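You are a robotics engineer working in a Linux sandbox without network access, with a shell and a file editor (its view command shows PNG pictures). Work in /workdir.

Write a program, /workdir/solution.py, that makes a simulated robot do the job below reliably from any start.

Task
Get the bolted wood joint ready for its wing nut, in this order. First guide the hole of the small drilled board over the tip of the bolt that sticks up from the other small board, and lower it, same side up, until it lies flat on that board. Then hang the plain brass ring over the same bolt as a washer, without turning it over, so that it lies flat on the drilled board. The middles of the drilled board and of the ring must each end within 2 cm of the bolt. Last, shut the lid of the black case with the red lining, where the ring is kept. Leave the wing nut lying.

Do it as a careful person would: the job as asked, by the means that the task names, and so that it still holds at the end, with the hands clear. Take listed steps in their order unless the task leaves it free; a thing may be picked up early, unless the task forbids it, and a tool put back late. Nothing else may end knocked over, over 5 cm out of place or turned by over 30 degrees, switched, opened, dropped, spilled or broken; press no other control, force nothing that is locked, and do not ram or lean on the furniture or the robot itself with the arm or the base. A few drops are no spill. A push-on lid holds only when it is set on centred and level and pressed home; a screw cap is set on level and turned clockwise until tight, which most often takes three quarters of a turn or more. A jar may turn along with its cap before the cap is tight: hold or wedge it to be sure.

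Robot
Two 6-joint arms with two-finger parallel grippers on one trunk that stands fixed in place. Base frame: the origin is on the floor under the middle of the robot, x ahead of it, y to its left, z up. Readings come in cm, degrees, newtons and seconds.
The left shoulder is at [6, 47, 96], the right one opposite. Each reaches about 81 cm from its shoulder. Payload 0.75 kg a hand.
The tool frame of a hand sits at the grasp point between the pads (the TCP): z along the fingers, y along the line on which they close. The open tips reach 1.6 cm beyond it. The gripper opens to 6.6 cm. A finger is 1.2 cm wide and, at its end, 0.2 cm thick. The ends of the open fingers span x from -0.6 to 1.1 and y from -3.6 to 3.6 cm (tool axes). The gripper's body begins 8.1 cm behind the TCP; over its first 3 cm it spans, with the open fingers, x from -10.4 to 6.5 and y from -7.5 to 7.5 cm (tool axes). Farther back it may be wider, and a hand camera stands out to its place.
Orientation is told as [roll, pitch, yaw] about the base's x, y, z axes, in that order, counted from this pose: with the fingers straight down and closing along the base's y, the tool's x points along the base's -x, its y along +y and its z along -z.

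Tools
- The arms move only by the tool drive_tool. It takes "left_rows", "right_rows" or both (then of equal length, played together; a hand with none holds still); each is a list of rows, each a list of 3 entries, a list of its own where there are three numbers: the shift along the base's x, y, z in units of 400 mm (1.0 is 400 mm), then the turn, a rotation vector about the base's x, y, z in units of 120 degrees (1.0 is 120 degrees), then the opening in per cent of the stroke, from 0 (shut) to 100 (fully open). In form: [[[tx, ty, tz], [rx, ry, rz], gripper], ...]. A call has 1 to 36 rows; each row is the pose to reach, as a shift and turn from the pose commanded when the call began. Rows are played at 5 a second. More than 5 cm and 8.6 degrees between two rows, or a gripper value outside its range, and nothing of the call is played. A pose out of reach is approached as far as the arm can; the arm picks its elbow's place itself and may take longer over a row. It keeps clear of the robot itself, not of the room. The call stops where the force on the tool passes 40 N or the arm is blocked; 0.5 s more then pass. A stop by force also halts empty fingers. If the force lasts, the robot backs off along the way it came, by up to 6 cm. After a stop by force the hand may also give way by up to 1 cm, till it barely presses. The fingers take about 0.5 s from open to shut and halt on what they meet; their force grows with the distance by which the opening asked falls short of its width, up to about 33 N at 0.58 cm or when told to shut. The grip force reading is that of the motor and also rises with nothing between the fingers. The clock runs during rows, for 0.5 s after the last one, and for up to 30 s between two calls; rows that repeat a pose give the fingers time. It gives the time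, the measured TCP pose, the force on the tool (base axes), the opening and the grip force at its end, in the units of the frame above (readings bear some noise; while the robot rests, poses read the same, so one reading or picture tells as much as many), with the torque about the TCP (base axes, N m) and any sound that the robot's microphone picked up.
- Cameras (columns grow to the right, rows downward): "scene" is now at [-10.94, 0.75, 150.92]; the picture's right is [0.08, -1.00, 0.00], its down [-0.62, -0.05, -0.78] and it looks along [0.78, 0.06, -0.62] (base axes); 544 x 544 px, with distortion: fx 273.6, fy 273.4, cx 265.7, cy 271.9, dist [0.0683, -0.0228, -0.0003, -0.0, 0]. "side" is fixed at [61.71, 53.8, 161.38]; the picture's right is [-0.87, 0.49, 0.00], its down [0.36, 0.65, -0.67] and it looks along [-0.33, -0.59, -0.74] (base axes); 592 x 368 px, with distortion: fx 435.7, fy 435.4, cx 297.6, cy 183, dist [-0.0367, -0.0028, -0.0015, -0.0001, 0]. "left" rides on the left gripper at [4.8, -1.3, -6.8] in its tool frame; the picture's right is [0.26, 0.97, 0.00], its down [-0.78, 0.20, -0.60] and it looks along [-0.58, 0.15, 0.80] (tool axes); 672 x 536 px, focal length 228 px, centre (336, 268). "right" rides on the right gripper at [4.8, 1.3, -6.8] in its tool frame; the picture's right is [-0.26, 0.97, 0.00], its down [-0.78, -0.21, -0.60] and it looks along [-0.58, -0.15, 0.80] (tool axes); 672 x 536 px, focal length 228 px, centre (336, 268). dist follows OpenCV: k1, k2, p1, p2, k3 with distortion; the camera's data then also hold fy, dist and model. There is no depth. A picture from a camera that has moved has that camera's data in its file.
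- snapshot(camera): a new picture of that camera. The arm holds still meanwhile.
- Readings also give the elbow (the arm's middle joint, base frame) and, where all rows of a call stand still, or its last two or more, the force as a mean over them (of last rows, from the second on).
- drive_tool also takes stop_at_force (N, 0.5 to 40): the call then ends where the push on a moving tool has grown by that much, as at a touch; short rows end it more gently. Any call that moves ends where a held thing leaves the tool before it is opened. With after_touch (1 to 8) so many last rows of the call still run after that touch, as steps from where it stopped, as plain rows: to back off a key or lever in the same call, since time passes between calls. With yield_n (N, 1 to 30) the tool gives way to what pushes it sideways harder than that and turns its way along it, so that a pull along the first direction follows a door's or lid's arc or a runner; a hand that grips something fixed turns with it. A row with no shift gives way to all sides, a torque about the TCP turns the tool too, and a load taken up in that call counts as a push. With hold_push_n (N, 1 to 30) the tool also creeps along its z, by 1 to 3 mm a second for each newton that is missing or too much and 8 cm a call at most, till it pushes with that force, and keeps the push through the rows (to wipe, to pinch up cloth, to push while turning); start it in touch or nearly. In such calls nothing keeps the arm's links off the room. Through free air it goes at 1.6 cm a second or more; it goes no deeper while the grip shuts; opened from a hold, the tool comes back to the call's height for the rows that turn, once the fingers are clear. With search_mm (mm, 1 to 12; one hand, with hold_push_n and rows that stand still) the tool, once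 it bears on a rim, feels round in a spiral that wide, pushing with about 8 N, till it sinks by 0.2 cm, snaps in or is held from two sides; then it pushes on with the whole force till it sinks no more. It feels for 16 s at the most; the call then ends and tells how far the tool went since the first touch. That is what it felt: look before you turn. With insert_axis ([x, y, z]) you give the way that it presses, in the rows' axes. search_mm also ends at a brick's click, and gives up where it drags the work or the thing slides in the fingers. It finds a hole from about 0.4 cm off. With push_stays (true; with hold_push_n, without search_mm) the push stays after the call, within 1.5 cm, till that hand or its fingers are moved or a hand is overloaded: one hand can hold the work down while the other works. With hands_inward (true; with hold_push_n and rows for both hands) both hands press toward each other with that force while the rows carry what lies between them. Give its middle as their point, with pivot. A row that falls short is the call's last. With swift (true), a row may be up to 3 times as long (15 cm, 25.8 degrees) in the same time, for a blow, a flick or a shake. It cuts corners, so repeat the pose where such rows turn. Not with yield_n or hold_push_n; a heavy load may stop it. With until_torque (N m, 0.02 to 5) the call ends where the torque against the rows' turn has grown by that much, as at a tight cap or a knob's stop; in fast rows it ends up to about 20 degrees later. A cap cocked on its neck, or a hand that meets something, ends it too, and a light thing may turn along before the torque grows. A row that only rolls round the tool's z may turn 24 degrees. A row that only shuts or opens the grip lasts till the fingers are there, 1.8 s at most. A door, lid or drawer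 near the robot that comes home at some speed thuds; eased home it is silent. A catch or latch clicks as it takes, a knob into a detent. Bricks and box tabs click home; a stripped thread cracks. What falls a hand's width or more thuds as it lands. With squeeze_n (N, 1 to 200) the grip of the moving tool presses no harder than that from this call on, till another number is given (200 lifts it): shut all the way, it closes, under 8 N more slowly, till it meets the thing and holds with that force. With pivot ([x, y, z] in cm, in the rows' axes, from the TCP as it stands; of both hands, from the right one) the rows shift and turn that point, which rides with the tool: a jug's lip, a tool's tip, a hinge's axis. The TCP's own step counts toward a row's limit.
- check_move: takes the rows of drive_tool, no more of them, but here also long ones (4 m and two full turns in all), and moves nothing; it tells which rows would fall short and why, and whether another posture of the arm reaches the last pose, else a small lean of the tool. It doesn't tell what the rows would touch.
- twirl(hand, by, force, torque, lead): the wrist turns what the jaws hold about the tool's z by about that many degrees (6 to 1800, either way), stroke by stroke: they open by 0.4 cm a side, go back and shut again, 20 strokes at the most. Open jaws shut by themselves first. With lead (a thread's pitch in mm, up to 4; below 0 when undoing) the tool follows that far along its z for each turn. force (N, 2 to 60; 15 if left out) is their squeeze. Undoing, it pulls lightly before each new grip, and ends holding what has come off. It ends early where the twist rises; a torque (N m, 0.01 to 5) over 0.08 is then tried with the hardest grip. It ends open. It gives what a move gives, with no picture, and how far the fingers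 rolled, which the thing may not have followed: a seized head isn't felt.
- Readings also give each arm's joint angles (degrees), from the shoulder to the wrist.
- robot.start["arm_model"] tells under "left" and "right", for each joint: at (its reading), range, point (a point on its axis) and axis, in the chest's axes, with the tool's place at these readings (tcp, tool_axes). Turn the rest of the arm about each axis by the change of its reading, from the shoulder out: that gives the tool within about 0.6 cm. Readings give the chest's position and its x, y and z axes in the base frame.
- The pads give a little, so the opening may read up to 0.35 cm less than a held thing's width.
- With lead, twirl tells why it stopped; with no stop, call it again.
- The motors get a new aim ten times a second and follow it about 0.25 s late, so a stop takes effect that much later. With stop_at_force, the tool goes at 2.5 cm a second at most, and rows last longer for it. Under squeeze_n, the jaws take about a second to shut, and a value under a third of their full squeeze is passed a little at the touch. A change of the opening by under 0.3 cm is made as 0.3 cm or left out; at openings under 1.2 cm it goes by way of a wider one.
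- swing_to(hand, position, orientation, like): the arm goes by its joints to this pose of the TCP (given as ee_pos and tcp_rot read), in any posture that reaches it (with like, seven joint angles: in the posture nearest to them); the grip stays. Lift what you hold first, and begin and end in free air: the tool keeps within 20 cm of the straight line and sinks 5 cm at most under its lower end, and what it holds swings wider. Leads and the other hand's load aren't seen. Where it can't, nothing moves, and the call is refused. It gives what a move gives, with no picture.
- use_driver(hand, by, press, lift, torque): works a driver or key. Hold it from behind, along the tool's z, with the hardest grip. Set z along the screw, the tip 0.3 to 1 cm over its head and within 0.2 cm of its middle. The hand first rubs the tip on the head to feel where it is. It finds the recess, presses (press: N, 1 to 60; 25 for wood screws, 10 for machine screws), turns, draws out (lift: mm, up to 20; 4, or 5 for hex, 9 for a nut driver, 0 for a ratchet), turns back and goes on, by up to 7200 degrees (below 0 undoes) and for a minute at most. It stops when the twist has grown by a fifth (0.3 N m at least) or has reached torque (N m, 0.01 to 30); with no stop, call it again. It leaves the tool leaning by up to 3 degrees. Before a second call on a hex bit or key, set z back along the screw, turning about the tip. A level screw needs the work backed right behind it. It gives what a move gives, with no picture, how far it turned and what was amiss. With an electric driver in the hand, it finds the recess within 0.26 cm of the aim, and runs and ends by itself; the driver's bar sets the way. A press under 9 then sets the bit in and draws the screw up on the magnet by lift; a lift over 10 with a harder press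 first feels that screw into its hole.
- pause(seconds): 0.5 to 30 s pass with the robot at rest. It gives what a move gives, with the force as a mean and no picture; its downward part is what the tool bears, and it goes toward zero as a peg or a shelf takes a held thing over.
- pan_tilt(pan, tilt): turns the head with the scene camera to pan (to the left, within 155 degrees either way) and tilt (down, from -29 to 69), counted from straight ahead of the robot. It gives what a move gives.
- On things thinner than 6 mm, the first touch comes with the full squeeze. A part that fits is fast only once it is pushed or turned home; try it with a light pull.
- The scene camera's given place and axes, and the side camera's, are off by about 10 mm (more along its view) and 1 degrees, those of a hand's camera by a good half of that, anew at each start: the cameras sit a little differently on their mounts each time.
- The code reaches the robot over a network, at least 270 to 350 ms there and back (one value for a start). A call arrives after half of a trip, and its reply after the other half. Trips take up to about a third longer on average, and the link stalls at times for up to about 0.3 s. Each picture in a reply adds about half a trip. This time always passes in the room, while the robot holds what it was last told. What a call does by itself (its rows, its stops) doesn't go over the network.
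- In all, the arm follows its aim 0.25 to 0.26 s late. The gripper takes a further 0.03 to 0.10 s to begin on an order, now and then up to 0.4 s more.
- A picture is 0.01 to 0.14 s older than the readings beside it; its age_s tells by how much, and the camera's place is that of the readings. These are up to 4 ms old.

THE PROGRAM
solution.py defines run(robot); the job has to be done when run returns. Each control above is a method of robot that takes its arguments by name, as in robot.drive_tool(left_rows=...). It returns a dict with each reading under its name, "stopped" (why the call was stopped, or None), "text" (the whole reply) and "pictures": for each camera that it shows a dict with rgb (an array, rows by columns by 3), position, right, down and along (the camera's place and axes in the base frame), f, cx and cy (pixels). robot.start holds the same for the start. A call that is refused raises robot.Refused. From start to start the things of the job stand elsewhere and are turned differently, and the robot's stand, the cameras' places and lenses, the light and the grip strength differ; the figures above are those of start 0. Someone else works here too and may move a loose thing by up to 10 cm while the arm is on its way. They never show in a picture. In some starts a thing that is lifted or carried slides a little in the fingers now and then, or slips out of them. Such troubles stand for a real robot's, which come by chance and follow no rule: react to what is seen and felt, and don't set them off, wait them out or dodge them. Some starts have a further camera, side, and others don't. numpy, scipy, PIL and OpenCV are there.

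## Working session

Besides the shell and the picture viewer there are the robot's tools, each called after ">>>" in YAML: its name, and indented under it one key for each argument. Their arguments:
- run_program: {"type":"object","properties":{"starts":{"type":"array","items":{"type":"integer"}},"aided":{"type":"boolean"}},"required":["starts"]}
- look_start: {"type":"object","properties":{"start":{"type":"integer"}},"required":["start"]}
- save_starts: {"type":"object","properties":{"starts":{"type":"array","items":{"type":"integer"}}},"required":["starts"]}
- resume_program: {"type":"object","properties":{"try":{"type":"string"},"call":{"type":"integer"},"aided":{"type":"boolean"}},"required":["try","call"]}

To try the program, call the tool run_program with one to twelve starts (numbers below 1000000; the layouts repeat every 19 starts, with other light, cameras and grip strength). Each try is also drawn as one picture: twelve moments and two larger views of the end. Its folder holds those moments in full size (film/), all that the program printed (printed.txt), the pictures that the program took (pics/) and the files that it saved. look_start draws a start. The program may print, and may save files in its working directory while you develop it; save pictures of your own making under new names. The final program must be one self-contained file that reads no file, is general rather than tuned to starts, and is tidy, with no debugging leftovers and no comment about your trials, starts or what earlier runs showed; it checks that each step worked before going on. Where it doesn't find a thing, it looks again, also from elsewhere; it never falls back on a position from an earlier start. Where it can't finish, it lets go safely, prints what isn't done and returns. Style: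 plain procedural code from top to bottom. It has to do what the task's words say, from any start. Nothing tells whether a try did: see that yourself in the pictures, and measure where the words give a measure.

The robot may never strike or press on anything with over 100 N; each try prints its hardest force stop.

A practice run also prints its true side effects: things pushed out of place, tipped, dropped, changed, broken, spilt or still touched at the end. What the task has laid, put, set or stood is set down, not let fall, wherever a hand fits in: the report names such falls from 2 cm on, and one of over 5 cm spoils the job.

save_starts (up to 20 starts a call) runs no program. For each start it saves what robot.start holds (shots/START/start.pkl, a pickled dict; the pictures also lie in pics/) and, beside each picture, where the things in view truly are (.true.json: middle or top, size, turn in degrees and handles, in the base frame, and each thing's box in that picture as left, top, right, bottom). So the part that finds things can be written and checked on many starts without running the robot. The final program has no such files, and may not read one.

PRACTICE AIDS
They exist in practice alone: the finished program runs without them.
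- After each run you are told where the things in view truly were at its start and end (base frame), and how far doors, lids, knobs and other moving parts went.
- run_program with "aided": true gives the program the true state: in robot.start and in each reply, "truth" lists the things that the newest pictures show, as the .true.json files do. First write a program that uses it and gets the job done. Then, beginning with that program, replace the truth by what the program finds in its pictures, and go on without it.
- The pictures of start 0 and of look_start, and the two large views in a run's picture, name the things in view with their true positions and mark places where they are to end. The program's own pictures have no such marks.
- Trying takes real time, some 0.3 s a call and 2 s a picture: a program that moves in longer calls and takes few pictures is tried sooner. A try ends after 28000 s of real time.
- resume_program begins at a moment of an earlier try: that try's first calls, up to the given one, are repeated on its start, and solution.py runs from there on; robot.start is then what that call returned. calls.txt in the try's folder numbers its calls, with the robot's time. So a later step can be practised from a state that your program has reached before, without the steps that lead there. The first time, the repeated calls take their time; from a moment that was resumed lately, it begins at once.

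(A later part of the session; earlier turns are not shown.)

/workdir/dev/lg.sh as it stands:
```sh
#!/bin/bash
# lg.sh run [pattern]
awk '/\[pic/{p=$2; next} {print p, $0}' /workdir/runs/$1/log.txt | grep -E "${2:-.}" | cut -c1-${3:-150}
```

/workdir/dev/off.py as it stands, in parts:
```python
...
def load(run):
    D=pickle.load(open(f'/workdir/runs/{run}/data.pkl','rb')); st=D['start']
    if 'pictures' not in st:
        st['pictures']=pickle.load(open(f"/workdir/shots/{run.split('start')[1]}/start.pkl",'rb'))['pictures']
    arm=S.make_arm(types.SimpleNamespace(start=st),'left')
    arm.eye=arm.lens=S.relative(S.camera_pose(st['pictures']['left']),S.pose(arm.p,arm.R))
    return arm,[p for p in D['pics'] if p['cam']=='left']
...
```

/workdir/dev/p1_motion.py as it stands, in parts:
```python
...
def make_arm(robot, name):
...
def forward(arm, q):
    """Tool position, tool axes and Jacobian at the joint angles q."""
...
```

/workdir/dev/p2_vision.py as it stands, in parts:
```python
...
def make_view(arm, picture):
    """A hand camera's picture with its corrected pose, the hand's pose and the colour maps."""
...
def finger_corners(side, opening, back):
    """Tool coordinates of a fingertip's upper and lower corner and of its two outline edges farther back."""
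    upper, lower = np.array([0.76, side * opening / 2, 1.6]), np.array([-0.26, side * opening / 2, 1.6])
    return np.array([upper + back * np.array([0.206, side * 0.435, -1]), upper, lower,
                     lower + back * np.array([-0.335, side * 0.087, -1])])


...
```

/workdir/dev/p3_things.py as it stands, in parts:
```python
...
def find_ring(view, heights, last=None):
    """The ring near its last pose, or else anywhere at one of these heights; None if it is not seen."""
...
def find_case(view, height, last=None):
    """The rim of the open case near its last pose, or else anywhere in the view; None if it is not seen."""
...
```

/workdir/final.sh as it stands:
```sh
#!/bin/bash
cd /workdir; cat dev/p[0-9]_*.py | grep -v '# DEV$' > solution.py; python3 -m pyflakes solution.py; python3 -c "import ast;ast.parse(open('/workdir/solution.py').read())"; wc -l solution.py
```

>>> run_program:
  starts: [97,93,99]
  aided: true

```text
start 97: the program ran to its end; ended at 208 s after 132 calls; force stops 0; side effects: none; picture: runs/034_start97/film.png
truly, at the start (base frame, cm): drilled board middle [42.2, 16.3, 80.9], turned -90.0 degrees; board with bolt middle [39.2, 4.8, 83.1], turned 30.0 degrees; brass ring middle [37.9, -15.3, 85.4], turned -90.0 degrees; red-lined case lid middle [52.7, -20.4, 92.2], turned to 104.0 degrees (shut 0.0, open 104.0); cleaner spray trigger middle [41.7, -35.1, 102.6], turned to -0.0 degrees (shut 0.0, open 22.0); weed control spray trigger middle [50.9, -34.5, 102.6], turned to -0.0 degrees (shut 0.0, open 22.0); cleaner spray bottle middle [39.3, -37.8, 93.5], turned -132.0 degrees; buffing pad middle [37.9, -15.3, 82.9], turned -90.0 degrees; red-lined case middle [42.0, -19.8, 82.5], turned -93.0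 degrees; weed control spray bottle middle [48.5, -37.2, 93.5], turned -132.0 degrees; coiled black cable middle [43.8, -23.4, 81.6]; glue bottle cap middle [30.8, -53.3, 91.1], turned -150.0 degrees; wing nut middle [57.0, 8.0, 81.0], turned -90.0 degrees; small screwdriver middle [52.7, 26.2, 82.0], turned -2.0 degrees; smoked plastic case lid middle [69.9, -17.1, 104.3], turned to -0.0 degrees (shut 0.0, open 100.0); 30 mm bolt middle [59.6, -2.0, 80.9], turned -75.0 degrees
truly, at the end (base frame, cm): drilled board middle [39.3, 5.0, 82.8], turned -114.0 degrees; board with bolt middle [39.2, 5.0, 83.1], turned 30.0 degrees; brass ring middle [39.5, 4.6, 84.2], turned -73.0 degrees; red-lined case lid middle [42.0, -19.8, 86.2], turned to -0.0 degrees (shut 0.0, open 104.0); buffing pad middle [38.0, -15.3, 82.9], turned -90.0 degrees; cleaner spray trigger middle [41.7, -35.1, 102.6], turned to -0.0 degrees (shut 0.0, open 22.0); red-lined case middle [42.1, -19.8, 82.5], turned -93.0 degrees; coiled black cable middle [43.9, -23.4, 81.6]; cleaner spray bottle middle [39.3, -37.8, 93.5], turned -132.0 degrees; weed control spray bottle middle [48.5, -37.2, 93.5], turned -132.0 degrees; small screwdriver middle [52.7, 26.2, 82.0], turned -2.0 degrees; wing nut middle [57.0, 8.0, 81.0], turned -90.0 degrees; pliers handle middle [48.7, 28.6, 80.4], turned to 0.0 degrees (shut 0.0, open 30.0); 50 mm bolt middle [59.9, -21.6, 80.9], turned -75.0 degrees; 40 mm bolt middle [59.7, -11.8, 80.9], turned -75.0 degrees; pliers middle [48.5, 30.5, 80.4], turned -12.0 degrees
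truly, parts that move: red-lined case lid turns from 0 (shut) to 104 (open) degrees: 104 at the start, -0 to 104 on the way, -0 at the end; cleaner spray trigger turns from 0 (shut) to 22 (open) degrees: -0 at the start, -0 to -0 on the way, -0 at the end; weed control spray trigger turns from 0 (shut) to 22 (open) degrees: -0 at the start, -0 to -0 on the way, -0 at the end; smoked plastic case lid turns from 0 (shut) to 100 (open) degrees: -0 at the start, -0 to -0 on the way, -0 at the end; pliers handle turns from 0 (shut) to 30 (open) degrees: 0 at the start, 0 to 0 on the way, 0 at the end; clear storage box lid turns from 0 (shut) to 100 (open) degrees: -0 at the start, -0 to -0 on the way, -0 at the end; parts organiser lid turns from 0 (shut) to 92 (open) degrees: -0 at the start, -0 to -0 on the way, -0 at the end

start 93: the program ran to its end; ended at 208 s after 122 calls; force stops 0; side effects: none; picture: runs/034_start93/film.png
truly, at the start (base frame, cm): drilled board middle [45.7, 23.2, 80.9], turned -90.0 degrees; board with bolt middle [51.9, 5.9, 83.1], turned -123.0 degrees; brass ring middle [42.9, -10.3, 85.4], turned -90.0 degrees; red-lined case lid middle [57.7, -15.4, 92.2], turned to 104.0 degrees (shut 0.0, open 104.0); buffing pad middle [42.9, -10.3, 82.9], turned -90.0 degrees; cleaner spray bottle middle [44.3, -32.8, 93.5], turned -132.0 degrees; weed control spray trigger middle [55.9, -29.5, 102.6], turned to -0.0 degrees (shut 0.0, open 22.0); red-lined case middle [47.0, -14.8, 82.5], turned -93.0 degrees; coiled black cable middle [48.8, -18.4, 81.6]; weed control spray bottle middle [53.5, -32.2, 93.5], turned -132.0 degrees; glue bottle cap middle [35.8, -48.3, 91.1], turned -150.0 degrees; glue bottle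 middle [35.8, -48.3, 86.2], turned -150.0 degrees
truly, at the end (base frame, cm): drilled board middle [51.9, 5.8, 82.8], turned -121.0 degrees; board with bolt middle [51.9, 5.9, 83.1], turned -123.0 degrees; brass ring middle [52.0, 5.5, 84.2], turned -71.0 degrees; red-lined case lid middle [47.0, -14.8, 86.2], turned to -0.0 degrees (shut 0.0, open 104.0); buffing pad middle [42.9, -10.3, 82.9], turned -89.0 degrees; cleaner spray trigger middle [46.7, -30.1, 102.6], turned to -0.0 degrees (shut 0.0, open 22.0); red-lined case middle [47.0, -14.8, 82.5], turned -92.0 degrees; coiled black cable middle [48.8, -18.4, 81.6]; cleaner spray bottle middle [44.3, -32.8, 93.5], turned -132.0 degrees; weed control spray trigger middle [55.9, -29.5, 102.6], turned to -0.0 degrees (shut 0.0, open 22.0); weed control spray bottle middle [53.5, -32.2, 93.5], turned -132.0 degrees; small screwdriver middle [57.7, 31.2, 82.0], turned -2.0 degrees; wing nut middle [62.0, 13.0, 81.0], turned -90.0 degrees; pliers handle middle [53.7, 33.6, 80.4], turned to 0.0 degrees (shut 0.0, open 30.0); pliers middle [53.5, 35.5, 80.4], turned -12.0 degrees; bent chrome tube middle [62.7, 30.3, 81.1], turned -106.0 degrees
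truly, parts that move: red-lined case lid turns from 0 (shut) to 104 (open) degrees: 104 at the start, -0 to 104 on the way, -0 at the end; weed control spray trigger turns from 0 (shut) to 22 (open) degrees: -0 at the start, -0 to -0 on the way, -0 at the end; cleaner spray trigger turns from 0 (shut) to 22 (open) degrees: -0 at the start, -0 to -0 on the way, -0 at the end; pliers handle turns from 0 (shut) to 30 (open) degrees: 0 at the start, 0 to 0 on the way, 0 at the end; oilstone box lid turns from 0 (shut) to 108 (open) degrees: 108 at the start, 108 to 108 on the way, 108 at the end; parts organiser lid turns from 0 (shut) to 92 (open) degrees: -0 at the start, -0 to -0 on the way, -0 at the end; smoked plastic case lid turns from 0 (shut) to 100 (open) degrees: -0 at the start, -0 to -0 on the way, -0 at the end; clear storage box lid turns from 0 (shut) to 100 (open) degrees: -0 at the start, -0 to -0 on the way, -0 at the end
mount_board: the thing slipped out of the fingers
check_board: the drilled board is not on the bolt

start 99: the program ran to its end; ended at 244 s after 164 calls; force stops 0; side effects: none; picture: runs/034_start99/film.png
truly, at the start (base frame, cm): drilled board middle [41.4, 21.0, 80.9], turned -90.0 degrees; board with bolt middle [39.1, 6.2, 83.1], turned -84.0 degrees; brass ring middle [37.9, -15.3, 85.4], turned -90.0 degrees; red-lined case lid middle [52.7, -20.4, 92.2], turned to 104.0 degrees (shut 0.0, open 104.0); cleaner spray trigger middle [41.7, -35.1, 102.6], turned to -0.0 degrees (shut 0.0, open 22.0); weed control spray trigger middle [50.9, -34.5, 102.6], turned to -0.0 degrees (shut 0.0, open 22.0); buffing pad middle [37.9, -15.3, 82.9], turned -90.0 degrees; cleaner spray bottle middle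 [39.3, -37.8, 93.5], turned -132.0 degrees; red-lined case middle [42.0, -19.8, 82.5], turned -93.0 degrees; coiled black cable middle [43.8, -23.4, 81.6]; weed control spray bottle middle [48.5, -37.2, 93.5], turned -132.0 degrees; smoked plastic case lid middle [69.9, -17.2, 104.3], turned to -0.0 degrees (shut 0.0, open 100.0); small screwdriver middle [52.7, 26.2, 82.0], turned -2.0 degrees; glue bottle cap middle [30.8, -53.3, 91.1], turned -150.0 degrees; wing nut middle [57.0, 8.0, 81.0], turned -90.0 degrees; smoked plastic case middle [70.0, -17.2, 101.0], turned -90.0 degrees
truly, at the end (base frame, cm): drilled board middle [39.5, 6.3, 82.8], turned -114.0 degrees; board with bolt middle [39.4, 6.2, 83.1], turned -84.0 degrees; brass ring middle [39.7, 6.2, 84.2], turned -71.0 degrees; red-lined case lid middle [42.0, -19.9, 86.2], turned to -0.0 degrees (shut 0.0, open 104.0); cleaner spray trigger middle [41.7, -35.1, 102.6], turned to -0.0 degrees (shut 0.0, open 22.0); buffing pad middle [38.0, -15.4, 82.9], turned -90.0 degrees; red-lined case middle [42.1, -19.9, 82.5], turned -93.0 degrees; coiled black cable middle [43.9, -23.6, 81.6]; weed control spray trigger middle [50.9, -34.5, 102.6], turned to -0.0 degrees (shut 0.0, open 22.0); cleaner spray bottle middle [39.3, -37.8, 93.5], turned -132.0 degrees; weed control spray bottle middle [48.5, -37.2, 93.5], turned -132.0 degrees; small screwdriver middle [52.7, 26.2, 82.0], turned -2.0 degrees; wing nut middle [57.0, 8.0, 81.0], turned -90.0 degrees; pliers handle middle [48.7, 28.6, 80.4], turned to 0.0 degrees (shut 0.0, open 30.0); pliers middle [48.5, 30.5, 80.4], turned -12.0 degrees; smoked plastic case middle [70.0, -17.2, 101.0], turned -90.0 degrees
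truly, parts that move: red-lined case lid turns from 0 (shut) to 104 (open) degrees: 104 at the start, -0 to 104 on the way, -0 at the end; cleaner spray trigger turns from 0 (shut) to 22 (open) degrees: -0 at the start, -0 to -0 on the way, -0 at the end; weed control spray trigger turns from 0 (shut) to 22 (open) degrees: -0 at the start, -0 to -0 on the way, -0 at the end; smoked plastic case lid turns from 0 (shut) to 100 (open) degrees: -0 at the start, -0 to -0 on the way, -0 at the end; pliers handle turns from 0 (shut) to 30 (open) degrees: 0 at the start, 0 to 0 on the way, 0 at the end; hand drill crank turns from 0 (shut) to 360 (open) degrees: 0 at the start, 0 to 0 on the way, 0 at the end; hand drill chuck turns from 0 (shut) to 360 (open) degrees: 0 at the start, 0 to 0 on the way, 0 at the end; parts organiser lid turns from 0 (shut) to 92 (open) degrees: -0 at the start, -0 to -0 on the way, -0 at the end
```

```bash
cd /workdir && dev/lg.sh 034_start97 "skew|ring|close|case|TROUBLE" 170; echo; dev/lg.sh 034_start99 "skew|hover|tip|held|bolt|lower" 170 | cut -c1-170
```

```text
4 skew [-2.08 -1.04  2.15] 80.25 [ 4.28 -0.93 -6.32]
5   close 11 [42.29 16.46 81.68] [0. 0.] [ 0.23 -0.22 -0.15]
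6   close 5 [42.33 16.41 81.73] [0. 0.] [ 0.16 -0.04 -0.07]
7   close 2.2 [42.31 16.4  81.75] [0. 0.] [ 0.12 -0.13  0.28]
8   close 0 [42.31 16.35 81.76] [0. 0.] [-0.04 -0.15 -0.12]
29     case [ 59.19 -24.01  84.44] [0.13] [0.64]
29     case [ 57.37 -29.04  85.79] [0.29] [0.58]
29     case [ 59.2  -27.22  83.8 ] [0.42] [0.72]
29     case [ 61.7  -26.06  82.75] [0.27] [0.72]
29     case [ 59.41 -27.32  82.56] [0.38] [0.81]
29     case [ 60.23 -24.97  82.62] [0.23] [0.83]
29     case [ 58.83 -29.3   85.8 ] [0.7] [0.56]
29     case [ 59.35 -26.98  85.71] [0.43] [0.58]
29     case [ 42.6  -19.59  85.49] [1.] [0.86]
29     ring [(array([ 38.59, -15.14,  85.6 ]), 1.0, 0.93)]
30     ring [(array([ 37.97, -15.2 ,  85.56]), 1.0, 1.0), (array([ 37.97, -15.2 ,  85.56]), 1.0, 1.0)]
30   close 4.5 [ 37.97 -15.2   85.56] [-0.1 -0.3] [-0.23 -0.4  -0.03]
31     ring [(array([ 37.88, -15.17,  85.67]), 1.0, 1.0), (array([ 37.88, -15.17,  85.66]), 1.0, 1.0)]
31   close 1.8 [ 37.88 -15.17  85.67] [-0.1   0.01] [ 0.08 -0.04  0.31]
32     ring [(array([ 37.85, -15.15,  85.65]), 0.98, 1.0), (array([ 37.85, -15.15,  85.65]), 0.98, 1.0)]
32   close 0 [ 37.85 -15.15  85.65] [-0.27  0.18] [-0.06  0.35 -0.3 ]
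33     ring [(array([ 37.82, -15.15,  85.67]), 0.95, 1.0), (array([ 37.83, -15.15,  85.67]), 0.95, 1.0)]
33   close 0 [ 37.82 -15.15  85.67] [-0.63  0.44] [-0.05  0.08  0.17]
33   ring true [-0.08  0.15  0.27] -0.14
34   held ring [ 0.04 -0.01  0.13] [-0.42  0.08] [0.94]
36     ring [(array([39.65,  4.67, 84.37]), 1.0, 1.0), (array([39.65,  4.67, 84.37]), 1.0, 1.0)]
36   ring laid [ 0.22 -0.32  0.31]
38     case [ 42.2  -19.73  84.49] [0.68] [0.86]
38     case [ 42.19 -20.8   85.78] [1.] [0.83]
38     case [ 42.26 -20.17  85.73] [1.] [0.83]

4 skew [-0.78  1.94  1.25] 80.27 [ 4.81 -0.78 -7.51]
9     held [ 0.37 -0.01  0.25] [0.96 0.03] [0.67 1.   1.   1.   1.  ]
10     held [ 0.36 -0.01  0.24] [ 0.37 -0.52] [0.56 0.89 1.   0.67 1.  ]
11     held [ 0.36 -0.01  0.24] [-0.61  0.39] [0.56 0.56 1.   1.   1.  ]
12     held [ 0.37 -0.03  0.23] [-0.21 -0.32] [0.67 0.56 1.   0.67 0.67]
13     held [ 0.36 -0.01  0.24] [-0.37  0.55] [0.78 0.89 0.83 1.   1.  ]
14     held [ 0.36 -0.01  0.24] [-0.44  0.4 ] [0.78 0.89 0.83 1.   1.  ]
14 bolt [38.87  4.95 81.58] [38.82  5.12 81.75] -25.01
15     held [ 0.37 -0.    0.23] [0.   0.45] [0.78 0.56 1.   1.   0.75]
15     tip [-0.02 -0.05 -0.16  0.22] 122.32 139.38 28.81 87.77
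15   hover 2.0 [ 0.   -0.28  2.37] [-0.05  0.25 -0.  ] ('true', array([-0.1 ,  0.2 , -2.25]), 1)
16     held [ 0.36 -0.01  0.24] [-0.21  0.11] [0.78 0.67 0.67 1.   0.67]
16     tip [-0.02 -0.08 -0.11 -0.14] 148.43 106.16 25.64 185.87
16   hover 1.1 [0.1  0.05 0.96] [-0.15 -0.08 -0.  ] ('true', array([-0.2 , -0.1 , -0.85]), 0)
17     held [ 0.36 -0.    0.23] [ 0.09 -0.25] [0.78 0.56 0.83 1.   1.  ]
17     tip [-0.02 -0.07  0.04 -0.2 ] 154.23 116.11 26.86 192.06
17   hover 0.85 [0.08 0.18 0.66] [-0.05 -0.2  -0.  ] ('true', array([-0.1 , -0.2 , -0.55]), 0)
18     held [0.37 0.   0.23] [ 0.09 -0.25] [0.56 0.56 1.   1.   0.92]
18     tip [-0.02 -0.06 -0.19 -0.06] 143.16 96.06 24.9 177.23
18   hover 0.65 [ 0.16 -0.02  0.66] [-0.2   0.03 -0.  ] ('true', array([-0.2 ,  0.  , -0.55]), 0)
19     held [0.36 0.   0.23] [-0.13  0.3 ] [0.67 0.33 1.   1.   0.75]
19     tip [-0.02 -0.05 -0.29  0.13] 125.8 106.83 21.49 125.5
19   hover 0.5 [ 0.21 -0.25  0.71] [-0.2   0.24 -0.  ] ('true', array([-0.3 ,  0.2 , -0.55]), 0)
20     held [0.36 0.   0.23] [0.16 0.4 ] [0.56 0.44 1.   1.   0.67]
20     tip [-0.03 -0.06 -0.05 -0.17] 138.27 121.55 32.02 160.76
20   hover 2.0 [ 0.11 -0.08  2.08] [-0.12 -0.15 -0.  ] ('true', array([-0.2 , -0.2 , -1.95]), 1)
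21     held [0.37 0.   0.23] [ 0.15 -0.12] [0.56 0.56 1.   1.   0.83]
21     tip [-0.02 -0.08 -0.16 -0.26] 148.43 105.11 26.56 162.9
21   hover 1.1 [0.23 0.15 0.92] [-0.26 -0.17 -0.  ] ('true', array([-0.3 , -0.2 , -0.75]), 0)
22     held [0.36 0.   0.23] [ 0.12 -0.12] [0.56 0.56 1.   1.   0.83]
22     tip [-0.02 -0.05  0.01 -0.05] 133.44 111.82 25.09 199.52
22   hover 0.85 [-0.    0.    0.73] [-0.02 -0.05 -0.  ] ('true', array([-0.1 , -0.1 , -0.55]), 0)
23     held [ 0.36 -0.    0.23] [ 0.53 -0.31] [0.67 0.56 0.83 1.   0.75]
23     tip [-0.02 -0.06  0.16 -0.28] 142.62 142.85 25.08 164.54
23   hover 2.0 [-0.03  0.06  1.45] [ 0.02 -0.31 -0.  ] ('true', array([-0.1 , -0.3 , -1.25]), 1)
24     held [ 0.35 -0.    0.23] [ 0.36 -0.14] [0.78 0.44 1.   1.   1.  ]
24     tip [-0.01 -0.06 -0.   -0.16] 151.62 114.49 25.37 192.53
24   hover 1.1 [0.   0.11 0.89] [-0.07 -0.14 -0.  ] ('true', array([-0.1 , -0.1 , -0.75]), 1)
25     held [ 0.36 -0.    0.23] [ 0.03 -0.28] [0.67 0.56 1.   1.   1.  ]
25     tip [-0.02 -0.05 -0.08 -0.  ] 152.0 118.35 27.82 191.12
25   hover 0.85 [ 0.07 -0.01  0.75] [-0.07  0.03 -0.  ] ('true', array([-0.1 ,  0.  , -0.55]), 0)
26     held [ 0.36 -0.    0.24] [0.31 0.31] [0.78 0.56 1.   1.   0.92]
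26     tip [-0.02 -0.07  0.06 -0.25] 152.05 128.0 27.85 173.12
26   hover 2.0 [0.06 0.04 1.48] [-0.06 -0.26 -0.  ] ('true', array([-0.1 , -0.3 , -1.35]), 0)
27     held [ 0.36 -0.01  0.23] [ 0.04 -0.47] [0.78 0.56 0.83 1.   0.75]
27     tip [-0.02 -0.07  0.04 -0.18] 143.93 116.23 22.09 191.31
27   hover 1.1 [0.04 0.15 0.9 ] [-0.04 -0.17 -0.  ] ('true', array([-0.1 , -0.1 , -0.75]), 1)
28     held [ 0.36 -0.01  0.23] [ 0.51 -0.06] [0.78 0.56 0.83 1.   0.75]
28     tip [-0.02 -0.04  0.06 -0.03] 153.69 143.33 28.39 197.05
28   hover 0.85 [-0.07  0.06  0.79] [ 0.03 -0.05 -0.  ] ('true', array([-0.1 ,  0.  , -0.65]), 1)
29     held [ 0.39 -0.01  0.23] [ 1.11 -0.58] [0.56 0.44 1.   1.   0.67]
29     tip [-0.01 -0.06 -0.16 -0.15] 141.72 117.74 27.35 146.2
29   hover 2.0 [ 0.22 -0.06  2.02] [-0.25 -0.05 -0.  ] ('true', array([-0.3 , -0.1 , -1.85]), 1)
30     held [ 0.39 -0.01  0.23] [0.12 0.19] [0.78 0.67 1.   1.   0.75]
30     tip [-0.02 -0.06 -0.13 -0.21] 153.17 115.67 27.01 168.72
30   hover 1.1 [0.11 0.04 1.16] [-0.21 -0.14 -0.  ] ('true', array([-0.2 , -0.2 , -0.95]), 0)
31     held [ 0.38 -0.01  0.23] [-0.1  -0.23] [0.78 0.67 1.   1.   0.75]
31     tip [-0.02 -0.03  0.05  0.04] 143.77 142.43 25.82 197.18
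31   hover 0.85 [-0.06 -0.05  0.6 ] [ 0.07  0.02 -0.  ] ('true', array([ 0.  ,  0.  , -0.45]), 0)
32     held [ 0.38 -0.01  0.23] [0.41 0.33] [0.78 0.56 0.83 1.   0.75]
32     tip [-0.01 -0.04  0.2  -0.04] 137.78 154.5 27.16 170.15
32   hover 2.0 [-0.11 -0.12  1.54] [ 0.15 -0.13 -0.  ] ('true', array([ 0.1 , -0.2 , -1.35]), 0)
33     held [ 0.38 -0.01  0.23] [ 0.12 -0.49] [0.78 0.56 1.   1.   0.67]
33     tip [-0.02 -0.05  0.04 -0.2 ] 144.25 124.4 22.99 189.81
33   hover 1.1 [0.04 0.13 0.83] [-0.05 -0.2  -0.  ] ('true', array([-0.1 , -0.2 , -0.65]), 1)
34     held [ 0.38 -0.01  0.23] [-0.05 -0.19] [0.78 0.56 1.   1.   0.75]
34     tip [-0.02 -0.05 -0.06 -0.09] 146.38 102.11 24.45 198.74
34   hover 0.85 [0.05 0.06 0.65] [-0.09 -0.06 -0.  ] ('true', array([-0.1 , -0.1 , -0.45]), 0)
35     held [ 0.39 -0.02  0.22] [0.4  0.45] [0.78 0.78 1.   1.   0.58]
35     tip [-0.02 -0.07 -0.01 -0.2 ] 153.83 118.82 31.06 171.98
35   hover 2.0 [ 0.11 -0.01  1.62] [-0.1  -0.19 -0.  ] ('true', array([-0.1 , -0.2 , -1.45]), 0)
36     held [ 0.39 -0.01  0.22] [ 0.14 -0.46] [0.78 0.56 1.   1.   0.75]
36     tip [-0.02 -0.05  0.06 -0.19] 152.62 122.52 25.0 192.97
36   hover 1.1 [0.02 0.14 0.73] [-0.03 -0.19 -0.  ] ('true', array([-0.1 , -0.2 , -0.55]), 1)
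37     held [ 0.38 -0.01  0.22] [-0.02 -0.26] [0.78 0.56 1.   1.   0.67]
37     tip [-0.02 -0.04  0.01 -0.01] 139.59 128.92 24.85 198.94
37   hover 0.85 [-0.02  0.    0.69] [ 0.01 -0.01 -0.  ] ('true', array([ 0.  , -0.1 , -0.55]), 1)
38     held [ 0.39 -0.01  0.23] [ 0.35 -0.2 ] [0.78 0.56 1.   1.   0.58]
38     tip [-0.02 -0.06  0.1  -0.32] 151.97 140.36 26.73 162.82
38   hover 2.0 [0.12 0.09 1.63] [-0.06 -0.33 -0.  ] ('true', array([-0.1 , -0.4 , -1.45]), 1)
39     held [ 0.39 -0.01  0.24] [-0.2  -0.07] [0.78 0.67 1.   1.   0.75]
39     tip [-0.02 -0.06 -0.22 -0.17] 147.49 108.65 23.13 150.28
39   hover 1.1 [0.18 0.05 1.04] [-0.27 -0.06 -0.  ] ('true', array([-0.3 , -0.1 , -0.85]), 0)
40     held [ 0.38 -0.01  0.23] [-0.05  0.01] [0.78 0.56 1.   1.   0.83]
40     tip [-0.02 -0.05 -0.05  0.01] 146.87 123.72 24.93 189.02
40   hover 0.85 [ 0.1  -0.04  0.76] [-0.04  0.03 -0.  ] ('true', array([-0.1 ,  0.  , -0.65]), 0)
40   lower 0.14 ('true', array([-0.1 ,  0.  , -0.65]), 0)
49   held ring [-0.14  0.01 -0.02] [ 0.56 -0.48] [1.]
49   lower 0.46 ('true', array([-0.1 , -0.1 ,  4.35]), 0)
```

```bash
cd /workdir && cat > /tmp/mv.py <<'EOF'
import pickle,sys,numpy as np,types
src=open('/workdir/dev/final_033.txt').read()
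m=types.ModuleType('m'); exec(src,m.__dict__)
np.set_printoptions(precision=2,suppress=True,linewidth=200)
d=pickle.load(open(f'/workdir/runs/{sys.argv[1]}/data.pkl','rb'))
robot=types.SimpleNamespace(start=d['start'])
arm=m.make_arm(robot,'left')
for name,q0,q1,s0,s1,q,n,rest,done,who,t in d['moves']:
    if name!='left' or not float(sys.argv[2])<t<float(sys.argv[3]): continue
    p0,p1,p=(m.forward(arm,x)[0] for x in (q0,q1,q))
    print(f'{t:6.1f} {who:12s} n={n:2d} move',p1-p0,'err',p-p1,'dq',q1-q0,'qerr',q-q1,'slack',s1)
EOF
python /tmp/mv.py 034_start99 60 150
```

```text
  61.2 carry        n= 3 move [ 0.03  0.22 -1.24] err [ 0.01  0.08 -0.12] dq [ 0.01  1.05  0.94 -1.71 -1.21  2.11] qerr [-0.1  -0.07  0.42 -0.21 -0.54 -0.11] slack [-0.01  1.2   0.27 -0.06 -0.06  0.06]
  63.1 carry        n= 1 move [-0.07 -0.12 -0.12] err [-0.    0.23 -0.18] dq [ 0.17  0.31 -0.34  0.08  0.33  0.32] qerr [-0.07  0.04  0.21 -0.11  0.24  0.18] slack [ 0.11  1.2  -0.27  0.06  0.06  0.06]
  65.0 carry        n= 1 move [ 0.04 -0.25 -0.02] err [0.07 0.02 0.01] dq [ 0.03  0.22 -0.22 -0.01 -0.45 -0.06] qerr [ 0.    0.12 -0.25 -0.09  0.37 -0.03] slack [ 0.11  1.2  -0.27 -0.06 -0.06 -0.06]
  66.9 carry        n= 1 move [-0.11  0.01 -0.17] err [ 0.12 -0.22  0.21] dq [ 0.05 -0.07  0.57 -0.38 -0.75  0.53] qerr [-0.05  0.11 -0.61  0.47  0.17 -0.6 ] slack [ 0.11  0.36  0.27 -0.06 -0.06  0.06]
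  68.7 carry        n= 1 move [-0.06  0.47  1.3 ] err [ 0.04 -0.05  0.01] dq [-0.21 -1.79  0.08  1.31  1.67 -1.76] qerr [-0.18 -0.04  0.02  0.54 -0.38 -0.58] slack [-0.11 -1.2   0.27  0.06  0.06 -0.06]
  70.8 carry        n= 2 move [-0.05 -0.18 -0.92] err [ 0.14  0.18 -0.15] dq [ 0.35  1.18  0.09 -1.5  -0.66  1.84] qerr [-0.25  0.08  0.12  0.03 -0.08 -0.06] slack [ 0.11  1.2   0.27 -0.06 -0.06  0.06]
  72.7 carry        n= 1 move [-0.17 -0.2  -0.1 ] err [-0.04  0.08 -0.09] dq [ 0.31  0.13  0.09 -0.46 -0.3   0.59] qerr [ 0.01  0.07 -0.06  0.22  0.33 -0.14] slack [ 0.11  1.2   0.27 -0.06 -0.06  0.06]
  75.5 <genexpr>    n= 6 move [ 0.03 -0.13 -1.45] err [-0.   -0.26  0.85] dq [ 0.02  1.53  0.72 -1.77 -2.15  2.11] qerr [ 0.36 -0.8  -0.05 -1.11  0.06  1.13] slack [ 0.11  1.2   0.27 -0.06 -0.06  0.06]
  76.7 carry        n= 1 move [0.08 0.56 1.85] err [-0.1   0.08 -0.58] dq [-0.65 -2.13 -1.01  4.11  3.21 -5.03] qerr [-0.01  0.47  0.29  0.06 -0.31  0.04] slack [-0.11 -1.2  -0.27  0.06  0.06 -0.06]
  78.6 carry        n= 1 move [ 0.08 -0.34 -0.33] err [-0.06  0.15 -0.2 ] dq [ 0.25  0.68 -0.16 -1.26 -0.75  1.53] qerr [-0.08  0.11  0.04  0.5   0.28 -0.24] slack [ 0.11  1.2  -0.27 -0.06 -0.06  0.06]
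  80.4 carry        n= 1 move [-0.01 -0.18 -0.04] err [-0.    0.01 -0.08] dq [ 0.17  0.14  0.05 -0.68 -0.47  0.55] qerr [ 0.05  0.12 -0.04 -0.2   0.12  0.02] slack [ 0.11  1.2   0.27 -0.06 -0.06  0.06]
  83.3 <genexpr>    n= 6 move [-0.01  0.01 -1.48] err [ 0.16 -0.29  0.86] dq [-0.03  1.35  1.06 -1.85 -2.25  2.46] qerr [ 0.04 -0.67 -0.39 -0.13 -0.01 -0.37] slack [-0.11  1.2   0.27 -0.06 -0.06  0.06]
  84.6 carry        n= 1 move [-0.1   0.52  1.84] err [-0.02  0.1  -0.52] dq [-0.26 -2.2  -0.78  3.17  3.34 -3.52] qerr [-0.21  0.3   0.54  0.17 -0.88  0.14] slack [-0.11 -1.2  -0.27  0.06  0.06 -0.06]
  86.4 carry        n= 1 move [ 0.02 -0.33 -0.37] err [-0.06  0.15 -0.23] dq [ 0.37  0.85 -0.5  -1.04 -0.06  1.06] qerr [ 0.09  0.16  0.15 -0.39  0.27  0.43] slack [ 0.11  1.2  -0.27 -0.06 -0.06  0.06]
  88.2 carry        n= 1 move [ 0.06 -0.17 -0.03] err [-0.12  0.08 -0.05] dq [-0.06  0.13 -0.07  0.08 -0.56 -0.02] qerr [-0.02 -0.03 -0.06  0.78  0.42 -0.42] slack [-0.11  1.2  -0.27  0.06 -0.06 -0.06]
  91.1 <genexpr>    n= 6 move [ 0.08 -0.08 -1.49] err [ 0.11 -0.28  0.84] dq [ 0.07  1.51  0.99 -2.65 -2.42  2.75] qerr [ 0.12 -0.76 -0.11 -0.62 -0.26  0.05] slack [ 0.11  1.2   0.27 -0.06 -0.06  0.06]
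  92.3 carry        n= 1 move [-0.02  0.52  1.86] err [-0.09  0.27 -0.61] dq [-0.39 -2.09 -1.08  3.68  3.57 -4.01] qerr [-0.08  0.34  0.55 -0.14 -0.22  0.57] slack [-0.11 -1.2  -0.27  0.06  0.06 -0.06]
  93.5 carry        n= 1 move [ 0.09 -0.27  0.61] err [ 0.14 -0.04 -0.02] dq [ 0.07 -0.34 -0.55  0.14  0.22 -0.57] qerr [-0.08  0.3  -0.51  0.15  0.4  -0.17] slack [ 0.11 -1.2  -0.27  0.06  0.06 -0.06]
  95.6 carry        n= 2 move [-0.19 -0.06 -0.91] err [0.02 0.11 0.06] dq [ 0.45  0.41  1.87 -3.43 -2.64  3.78] qerr [-0.17 -0.24  0.26  0.26 -0.23 -0.31] slack [ 0.11  1.2   0.27 -0.06 -0.06  0.06]
  97.5 carry        n= 1 move [-0.13 -0.21 -0.32] err [-0.13 -0.01 -0.22] dq [ 0.38  0.53 -0.14 -0.79 -0.04  1.04] qerr [ 0.14  0.2   0.04  0.04  0.08 -0.3 ] slack [ 0.11  1.2  -0.27 -0.06 -0.06  0.06]
 100.3 <genexpr>    n= 6 move [ 0.15 -0.02 -1.32] err [ 0.1  -0.25  0.86] dq [-0.17  1.42  0.6  -1.69 -1.87  2.34] qerr [ 0.24 -0.6  -0.53 -0.47  0.61  0.5 ] slack [-0.11  1.2   0.27 -0.06 -0.06  0.06]
 101.5 carry        n= 1 move [-0.12  0.55  1.84] err [-0.19 -0.07 -0.45] dq [-0.43 -2.47 -0.34  3.72  2.55 -4.59] qerr [ 0.08  0.3   0.4   0.14 -0.72  0.41] slack [-0.11 -1.2  -0.27  0.06  0.06 -0.06]
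 103.6 carry        n= 2 move [ 0.24 -0.18 -0.45] err [-0.05  0.16 -0.26] dq [ 0.06  0.94 -0.45 -1.17 -0.22  0.93] qerr [-0.06  0.08  0.35 -0.07 -0.16 -0.38] slack [ 0.11  1.2  -0.27 -0.06 -0.06  0.06]
 105.4 carry        n= 1 move [ 0.03 -0.22  0.01] err [-0.02  0.11 -0.19] dq [ 0.14  0.22 -0.23 -0.44 -0.22  0.96] qerr [ 0.03  0.14  0.11 -0.25  0.16  0.41] slack [ 0.11  1.2  -0.27 -0.06 -0.06  0.06]
 108.3 <genexpr>    n= 6 move [-0.01 -0.11 -1.36] err [ 0.17 -0.24  0.86] dq [-0.    1.39  0.74 -1.68 -2.04  1.99] qerr [-0.04 -0.62 -0.63  0.5   0.41 -0.9 ] slack [ 0.11  1.2   0.27 -0.06 -0.06  0.06]
 109.5 carry        n= 1 move [-0.15  0.51  1.84] err [ 0.04  0.01 -0.41] dq [-0.17 -2.38 -0.37  2.81  2.79 -3.28] qerr [-0.21  0.29  0.42 -0.01 -1.    0.49] slack [-0.11 -1.2  -0.27  0.06  0.06 -0.06]
 111.6 carry        n= 2 move [-0.04 -0.22 -0.5 ] err [-0.04  0.15 -0.32] dq [ 0.4   0.84 -0.19 -1.38 -0.12  1.27] qerr [ 0.    0.26  0.12 -0.09  0.19  0.08] slack [ 0.11  1.2  -0.27 -0.06 -0.06  0.06]
 113.5 carry        n= 1 move [ 0.04 -0.2   0.07] err [-0.11  0.05 -0.13] dq [ 0.02  0.06 -0.13 -0.1  -0.41  0.19] qerr [ 0.14  0.09  0.05 -0.09  0.27 -0.04] slack [ 0.11  1.2  -0.27 -0.06 -0.06  0.06]
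 116.3 <genexpr>    n= 6 move [ 0.1  -0.06 -1.42] err [ 0.12 -0.25  0.86] dq [-0.14  1.47  0.77 -1.88 -2.21  2.41] qerr [ 0.14 -0.64 -0.51 -0.11  0.45  0.21] slack [-0.11  1.2   0.27 -0.06 -0.06  0.06]
 117.6 carry        n= 1 move [-0.12  0.53  1.84] err [-0.03  0.11 -0.51] dq [-0.32 -2.41 -0.41  3.42  2.72 -4.36] qerr [-0.18  0.43  0.16  0.52 -0.27 -0.47] slack [-0.11 -1.2  -0.27  0.06  0.06 -0.06]
 119.6 carry        n= 2 move [ 0.09 -0.35 -0.39] err [ 0.1   0.08 -0.04] dq [ 0.3   0.8  -0.18 -1.62 -0.71  1.87] qerr [-0.09  0.03  0.09 -0.37 -0.1   0.19] slack [ 0.11  1.2  -0.27 -0.06 -0.06  0.06]
 121.4 carry        n= 1 move [-0.2  -0.09 -0.2 ] err [ 0.01 -0.01 -0.04] dq [ 0.24  0.13  0.18 -0.15 -0.2   0.52] qerr [ 0.01  0.13 -0.18  0.11  0.22 -0.03] slack [ 0.11  1.2   0.27 -0.06 -0.06  0.06]
 124.5 <genexpr>    n= 7 move [ 0.06 -0.01 -1.51] err [-0.17  0.1  -0.05] dq [-0.11  1.53  0.82 -1.86 -2.09  2.12] qerr [ 0.07 -0.21  0.42  0.04 -0.13  0.18] slack [-0.11  1.2   0.27 -0.06 -0.06  0.06]
 126.3 <genexpr>    n= 4 move [ 0.17 -0.1  -0.75] err [-0.04  0.09 -0.11] dq [-0.07  1.05 -0.04 -1.18 -0.85  1.17] qerr [ 0.01  0.06  0.04  0.1   0.18 -0.04] slack [-0.11  1.2  -0.18 -0.06 -0.06  0.06]
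 128.9 set_down     n= 8 move [ 0.04 -0.09 -3.09] err [ 0.1  -0.1   0.53] dq [-0.01  3.56  1.08 -5.26 -3.81  6.04] qerr [-0.1  -0.6   0.02  0.17 -0.17 -0.47] slack [-0.11  1.2   0.27 -0.06 -0.06  0.06]
 133.3 rise         n= 5 move [ 0.  -0.   2.5] err [-0.03  0.01 -0.  ] dq [-0.   -2.85 -0.86  4.3   2.77 -4.96] qerr [-0.02 -0.07  0.13  0.04 -0.15 -0.19] slack [-0.11 -1.2  -0.27  0.06  0.06 -0.06]
 135.6 rise         n= 6 move [ 0.   -0.    7.72] err [ 0.06 -0.12 -0.21] dq [ -0.    -7.15  -5.13   9.61  10.15 -11.84] qerr [ 0.01  0.43 -0.28 -0.02 -0.03 -0.01] slack [-0.11 -1.2  -0.27  0.06  0.06 -0.06]
 137.2 step_back    n= 3 move [-4.13  2.41 -0.99] err [-0.   -0.24  0.59] dq [ 1.57 -6.24 10.36  3.11 -2.97 -3.64] qerr [ 0.04 -0.3  -0.78  0.84  0.62 -0.65] slack [ 0.11 -1.2   0.27  0.06 -0.06 -0.06]
 138.5 step_back    n= 1 move [ 0.    0.24 -0.59] err [-0.03  0.08 -0.52] dq [-0.04  0.3   0.78 -0.84 -0.62  0.65] qerr [-0.06  0.48  0.23  0.03 -0.26  0.03] slack [-0.11  1.2   0.27 -0.06 -0.06  0.06]
 141.0 rise         n= 4 move [0.   0.   5.72] err [0.15 0.14 0.25] dq [-0.   -4.24 -5.83  4.55  9.18 -6.15] qerr [-0.12 -0.31  0.07 -0.42  0.01  0.3 ] slack [-0.11 -1.2  -0.27  0.06  0.06 -0.06]
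 145.0 sight_case   n=12 move [ -1.3  -23.27  -0.25] err [-0.07  0.   -1.36] dq [ 10.04  28.51 -34.66  -7.8  -17.95  -5.61] qerr [-0.16  0.96  0.23  1.4  -0.3  -1.36] slack [ 0.11  1.2  -0.27  0.06 -0.06 -0.06]
 146.2 sight_case   n= 1 move [ 0.07 -0.    1.36] err [ 0.07 -0.17  0.1 ] dq [ 0.16 -0.96 -0.23 -1.4   0.3   1.36] qerr [ 0.05  0.34 -0.69 -0.22  0.23 -0.04] slack [ 0.11 -1.2  -0.27 -0.06  0.06  0.06]
 148.6 close_in     n= 4 move [ 3.28 -0.22 -7.19] err [-0.15  0.21  0.07] dq [ -3.7   15.54 -22.39  16.91  18.92 -16.48] qerr [-0.05 -1.31  2.5   0.13 -1.55  0.24] slack [-0.11  1.2  -0.27  0.06  0.06 -0.06]
```

```bash
cd /workdir && cat > /tmp/rr.py <<'EOF'
import pickle,sys,numpy as np,types,json,cv2
src=open('/workdir/dev/final_033.txt').read()
m=types.ModuleType('m'); exec(src,m.__dict__)
np.set_printoptions(precision=2,suppress=True,linewidth=200)
d=pickle.load(open('/workdir/runs/034_start97/data.pkl','rb'))
st=d['pics'][30]['state']
arm=types.SimpleNamespace(opening=6.59,**st)
last=None
for k in (59,63,86,89,92,94,96,99,101,126,128,130,133,135):
    f=f'/workdir/runs/033_start97/pics/{k:03d}_left'
    p=json.load(open(f+'.json')); p=p.get('camera',p); p['rgb']=cv2.imread(f+'.png')[...,::-1]
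    v=m.make_view(arm,p)
    if k in (59,86,126):
        case=m.find_case(v,st['bench']+5); last=m.find_ring(v,[case.at[2]+.4]); print('case',case.at)
    else: last=m.find_ring(v,[last.at[2]],last)
    tips=[v.hand.at+v.hand.axes@m.finger_corners(s,6.59,0)[2] for s in (-1,1)]
    print(k,last.at,last.match,'hand',v.hand.at,'tips',*tips)
EOF
python /tmp/rr.py; python /tmp/mv.py 034_start97 120 150
```

```text
case [ 42.64 -19.54  85.44]
59 [ 38.59 -15.1   85.61] [1.] hand [ 33.78 -14.76  98.07] tips [ 37.06 -13.64  96.88] [ 31.83 -17.64  96.89]
63 [ 37.96 -15.16  85.57] [1.] hand [ 38.13 -14.39  91.08] tips [ 41.15 -12.86  89.67] [ 36.06 -17.04  89.61]
case [ 42.4  -19.74  85.6 ]
86 [ 38.4  -15.23  85.84] [1.] hand [ 30.34 -12.53  98.02] tips [ 33.49 -11.26  96.61] [ 28.15 -15.12  96.63]
89 [ 37.99 -15.18  85.55] [1.] hand [ 37.76 -14.6   91.26] tips [ 40.78 -13.07  89.83] [ 35.69 -17.25  89.8 ]
92 [ 37.9  -15.15  85.67] [1.] hand [ 37.09 -14.52  88.05] tips [ 40.11 -13.01  86.61] [ 34.97 -17.14  86.58]
94 [ 37.85 -15.15  85.65] [1.] hand [ 37.3  -14.41  87.12] tips [ 40.33 -12.91  85.68] [ 35.19 -17.03  85.66]
96 [ 37.86 -15.17  85.65] [1.] hand [ 37.31 -14.48  87.05] tips [ 40.34 -12.98  85.62] [ 35.2  -17.1   85.59]
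99 [ 37.81 -15.19  85.66] [0.95] hand [ 37.23 -14.54  86.26] tips [ 40.25 -13.02  84.82] [ 35.12 -17.16  84.79]
101 [ 37.78 -15.14  85.66] [0.93] hand [ 37.05 -14.5   86.43] tips [ 40.05 -12.96  84.97] [ 34.92 -17.11  84.95]
case [ 42.31 -19.7   85.56]
126 [ 38.26 -15.42  85.71] [1.] hand [ 30.97 -12.27  97.65] tips [ 34.11 -10.97  96.26] [ 28.79 -14.86  96.22]
128 [ 37.83 -15.31  85.53] [1.] hand [ 37.49 -14.37  91.24] tips [ 40.52 -12.87  89.81] [ 35.4  -17.03  89.8 ]
130 [ 37.7  -15.33  85.66] [1.] hand [ 37.16 -14.55  88.02] tips [ 40.17 -13.03  86.58] [ 35.04 -17.16  86.56]
133 [ 37.64 -15.34  85.64] [0.95] hand [ 36.99 -14.71  86.94] tips [ 40.01 -13.21  85.49] [ 34.87 -17.33  85.48]
135 [ 37.65 -15.33  85.65] [0.95] hand [ 36.98 -14.67  86.48] tips [ 40.01 -13.17  85.04] [ 34.85 -17.28  85.02]
 122.9 rise         n= 4 move [-0.11  0.25  3.  ] err [ 0.1  -0.01 -0.2 ] dq [-0.   -2.25 -1.38  0.41  3.58 -0.68] qerr [-0.08  0.4  -0.44  0.03  0.13 -0.17] slack [-0.11 -1.2  -0.27  0.06  0.06 -0.06]
 125.9 carry        n=10 move [ 1.46 19.64 -0.19] err [ 0.14 -0.05  1.48] dq [ -8.87 -33.44  61.34 -15.29 -25.19  22.2 ] qerr [-0.02 -1.35 -0.81  0.7   1.54 -1.1 ] slack [-0.11 -1.2   0.27 -0.06 -0.06  0.06]
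 127.2 carry        n= 1 move [-0.14  0.05 -1.48] err [-0.11  0.28 -0.16] dq [ 0.02  1.35  0.81 -0.7  -1.54  1.1 ] qerr [ 0.04 -0.28  0.86 -1.01 -0.42  1.14] slack [ 0.11  1.2   0.27 -0.06 -0.06  0.06]
 128.9 carry        n= 1 move [ 0.03 -0.17 -0.39] err [-0.09  0.11 -0.28] dq [-0.02  0.61 -0.18  0.19 -0.48 -0.17] qerr [-0.18  0.23 -0.09  1.45  0.33 -1.61] slack [-0.11  1.2  -0.27  0.06 -0.06 -0.06]
 131.9 set_down     n=10 move [ 0.09 -0.11 -3.72] err [ 0.15 -0.39  0.84] dq [ 0.18  4.12  1.91 -7.37 -5.82  8.16] qerr [ 0.32 -0.6  -0.3  -1.79 -0.05  1.83] slack [ 0.11  1.2   0.27 -0.06 -0.06  0.06]
 136.1 rise         n= 5 move [ 0.  -0.   2.5] err [ 0.04 -0.01  0.06] dq [ 0.   -2.8  -1.01  4.25  3.3  -4.66] qerr [-0.19 -0.03 -0.19  1.19  0.08 -1.11] slack [ 0.11 -1.2  -0.27  0.06  0.06 -0.06]
 138.2 rise         n= 5 move [0.   0.   6.63] err [ 0.1  -0.05 -0.13] dq [ 0.   -6.07 -4.63  7.09  9.87 -8.22] qerr [ 0.06  0.26 -0.04 -0.71 -0.22  0.76] slack [ 0.11 -1.2  -0.27  0.06  0.06 -0.06]
 139.8 step_back    n= 3 move [-3.57  2.42 -1.07] err [ 0.22 -0.19  0.5 ] dq [ 2.67 -3.25  5.01 -0.5   5.68  7.28] qerr [-0.07 -0.15 -0.63 -0.06  0.21 -0.15] slack [ 0.11 -1.2   0.27  0.06  0.06  0.06]
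 142.1 rise         n= 4 move [-0.   0.   4.7] err [-0.05  0.11 -0.21] dq [ 0.   -3.16 -5.02  2.71  7.71 -3.85] qerr [ 0.14  0.17  0.09 -0.44  0.33  0.46] slack [ 0.11 -1.2  -0.27  0.06  0.06 -0.06]
 144.1 watch_case   n= 4 move [-0.64  3.03  2.21] err [-0.02 -0.13  0.63] dq [  1.78 -11.03  16.29 -20.12 -13.83  19.29] qerr [ 0.12 -0.43 -0.56  0.39  0.4  -0.51] slack [ 0.11 -1.2   0.27 -0.06 -0.06  0.06]
 145.2 watch_case   n= 1 move [ 0.02  0.13 -0.63] err [ 0.23  0.04 -0.55] dq [-0.12  0.43  0.56 -0.39 -0.4   0.51] qerr [-0.53  0.64  0.08  0.61 -0.63 -0.87] slack [-0.11  1.2   0.27 -0.06 -0.06  0.06]
```

```bash
cd /workdir && ./final.sh 2>/dev/null; cmp solution.py dev/final_033.txt && cmp solution.py runs/033_start97/solution.py && echo same; grep -nE "log\(|DEV|truth|dev_|open\(|pickle" solution.py | grep -vE "np.log|stands_open"
```

```text
1159 solution.py
same
```

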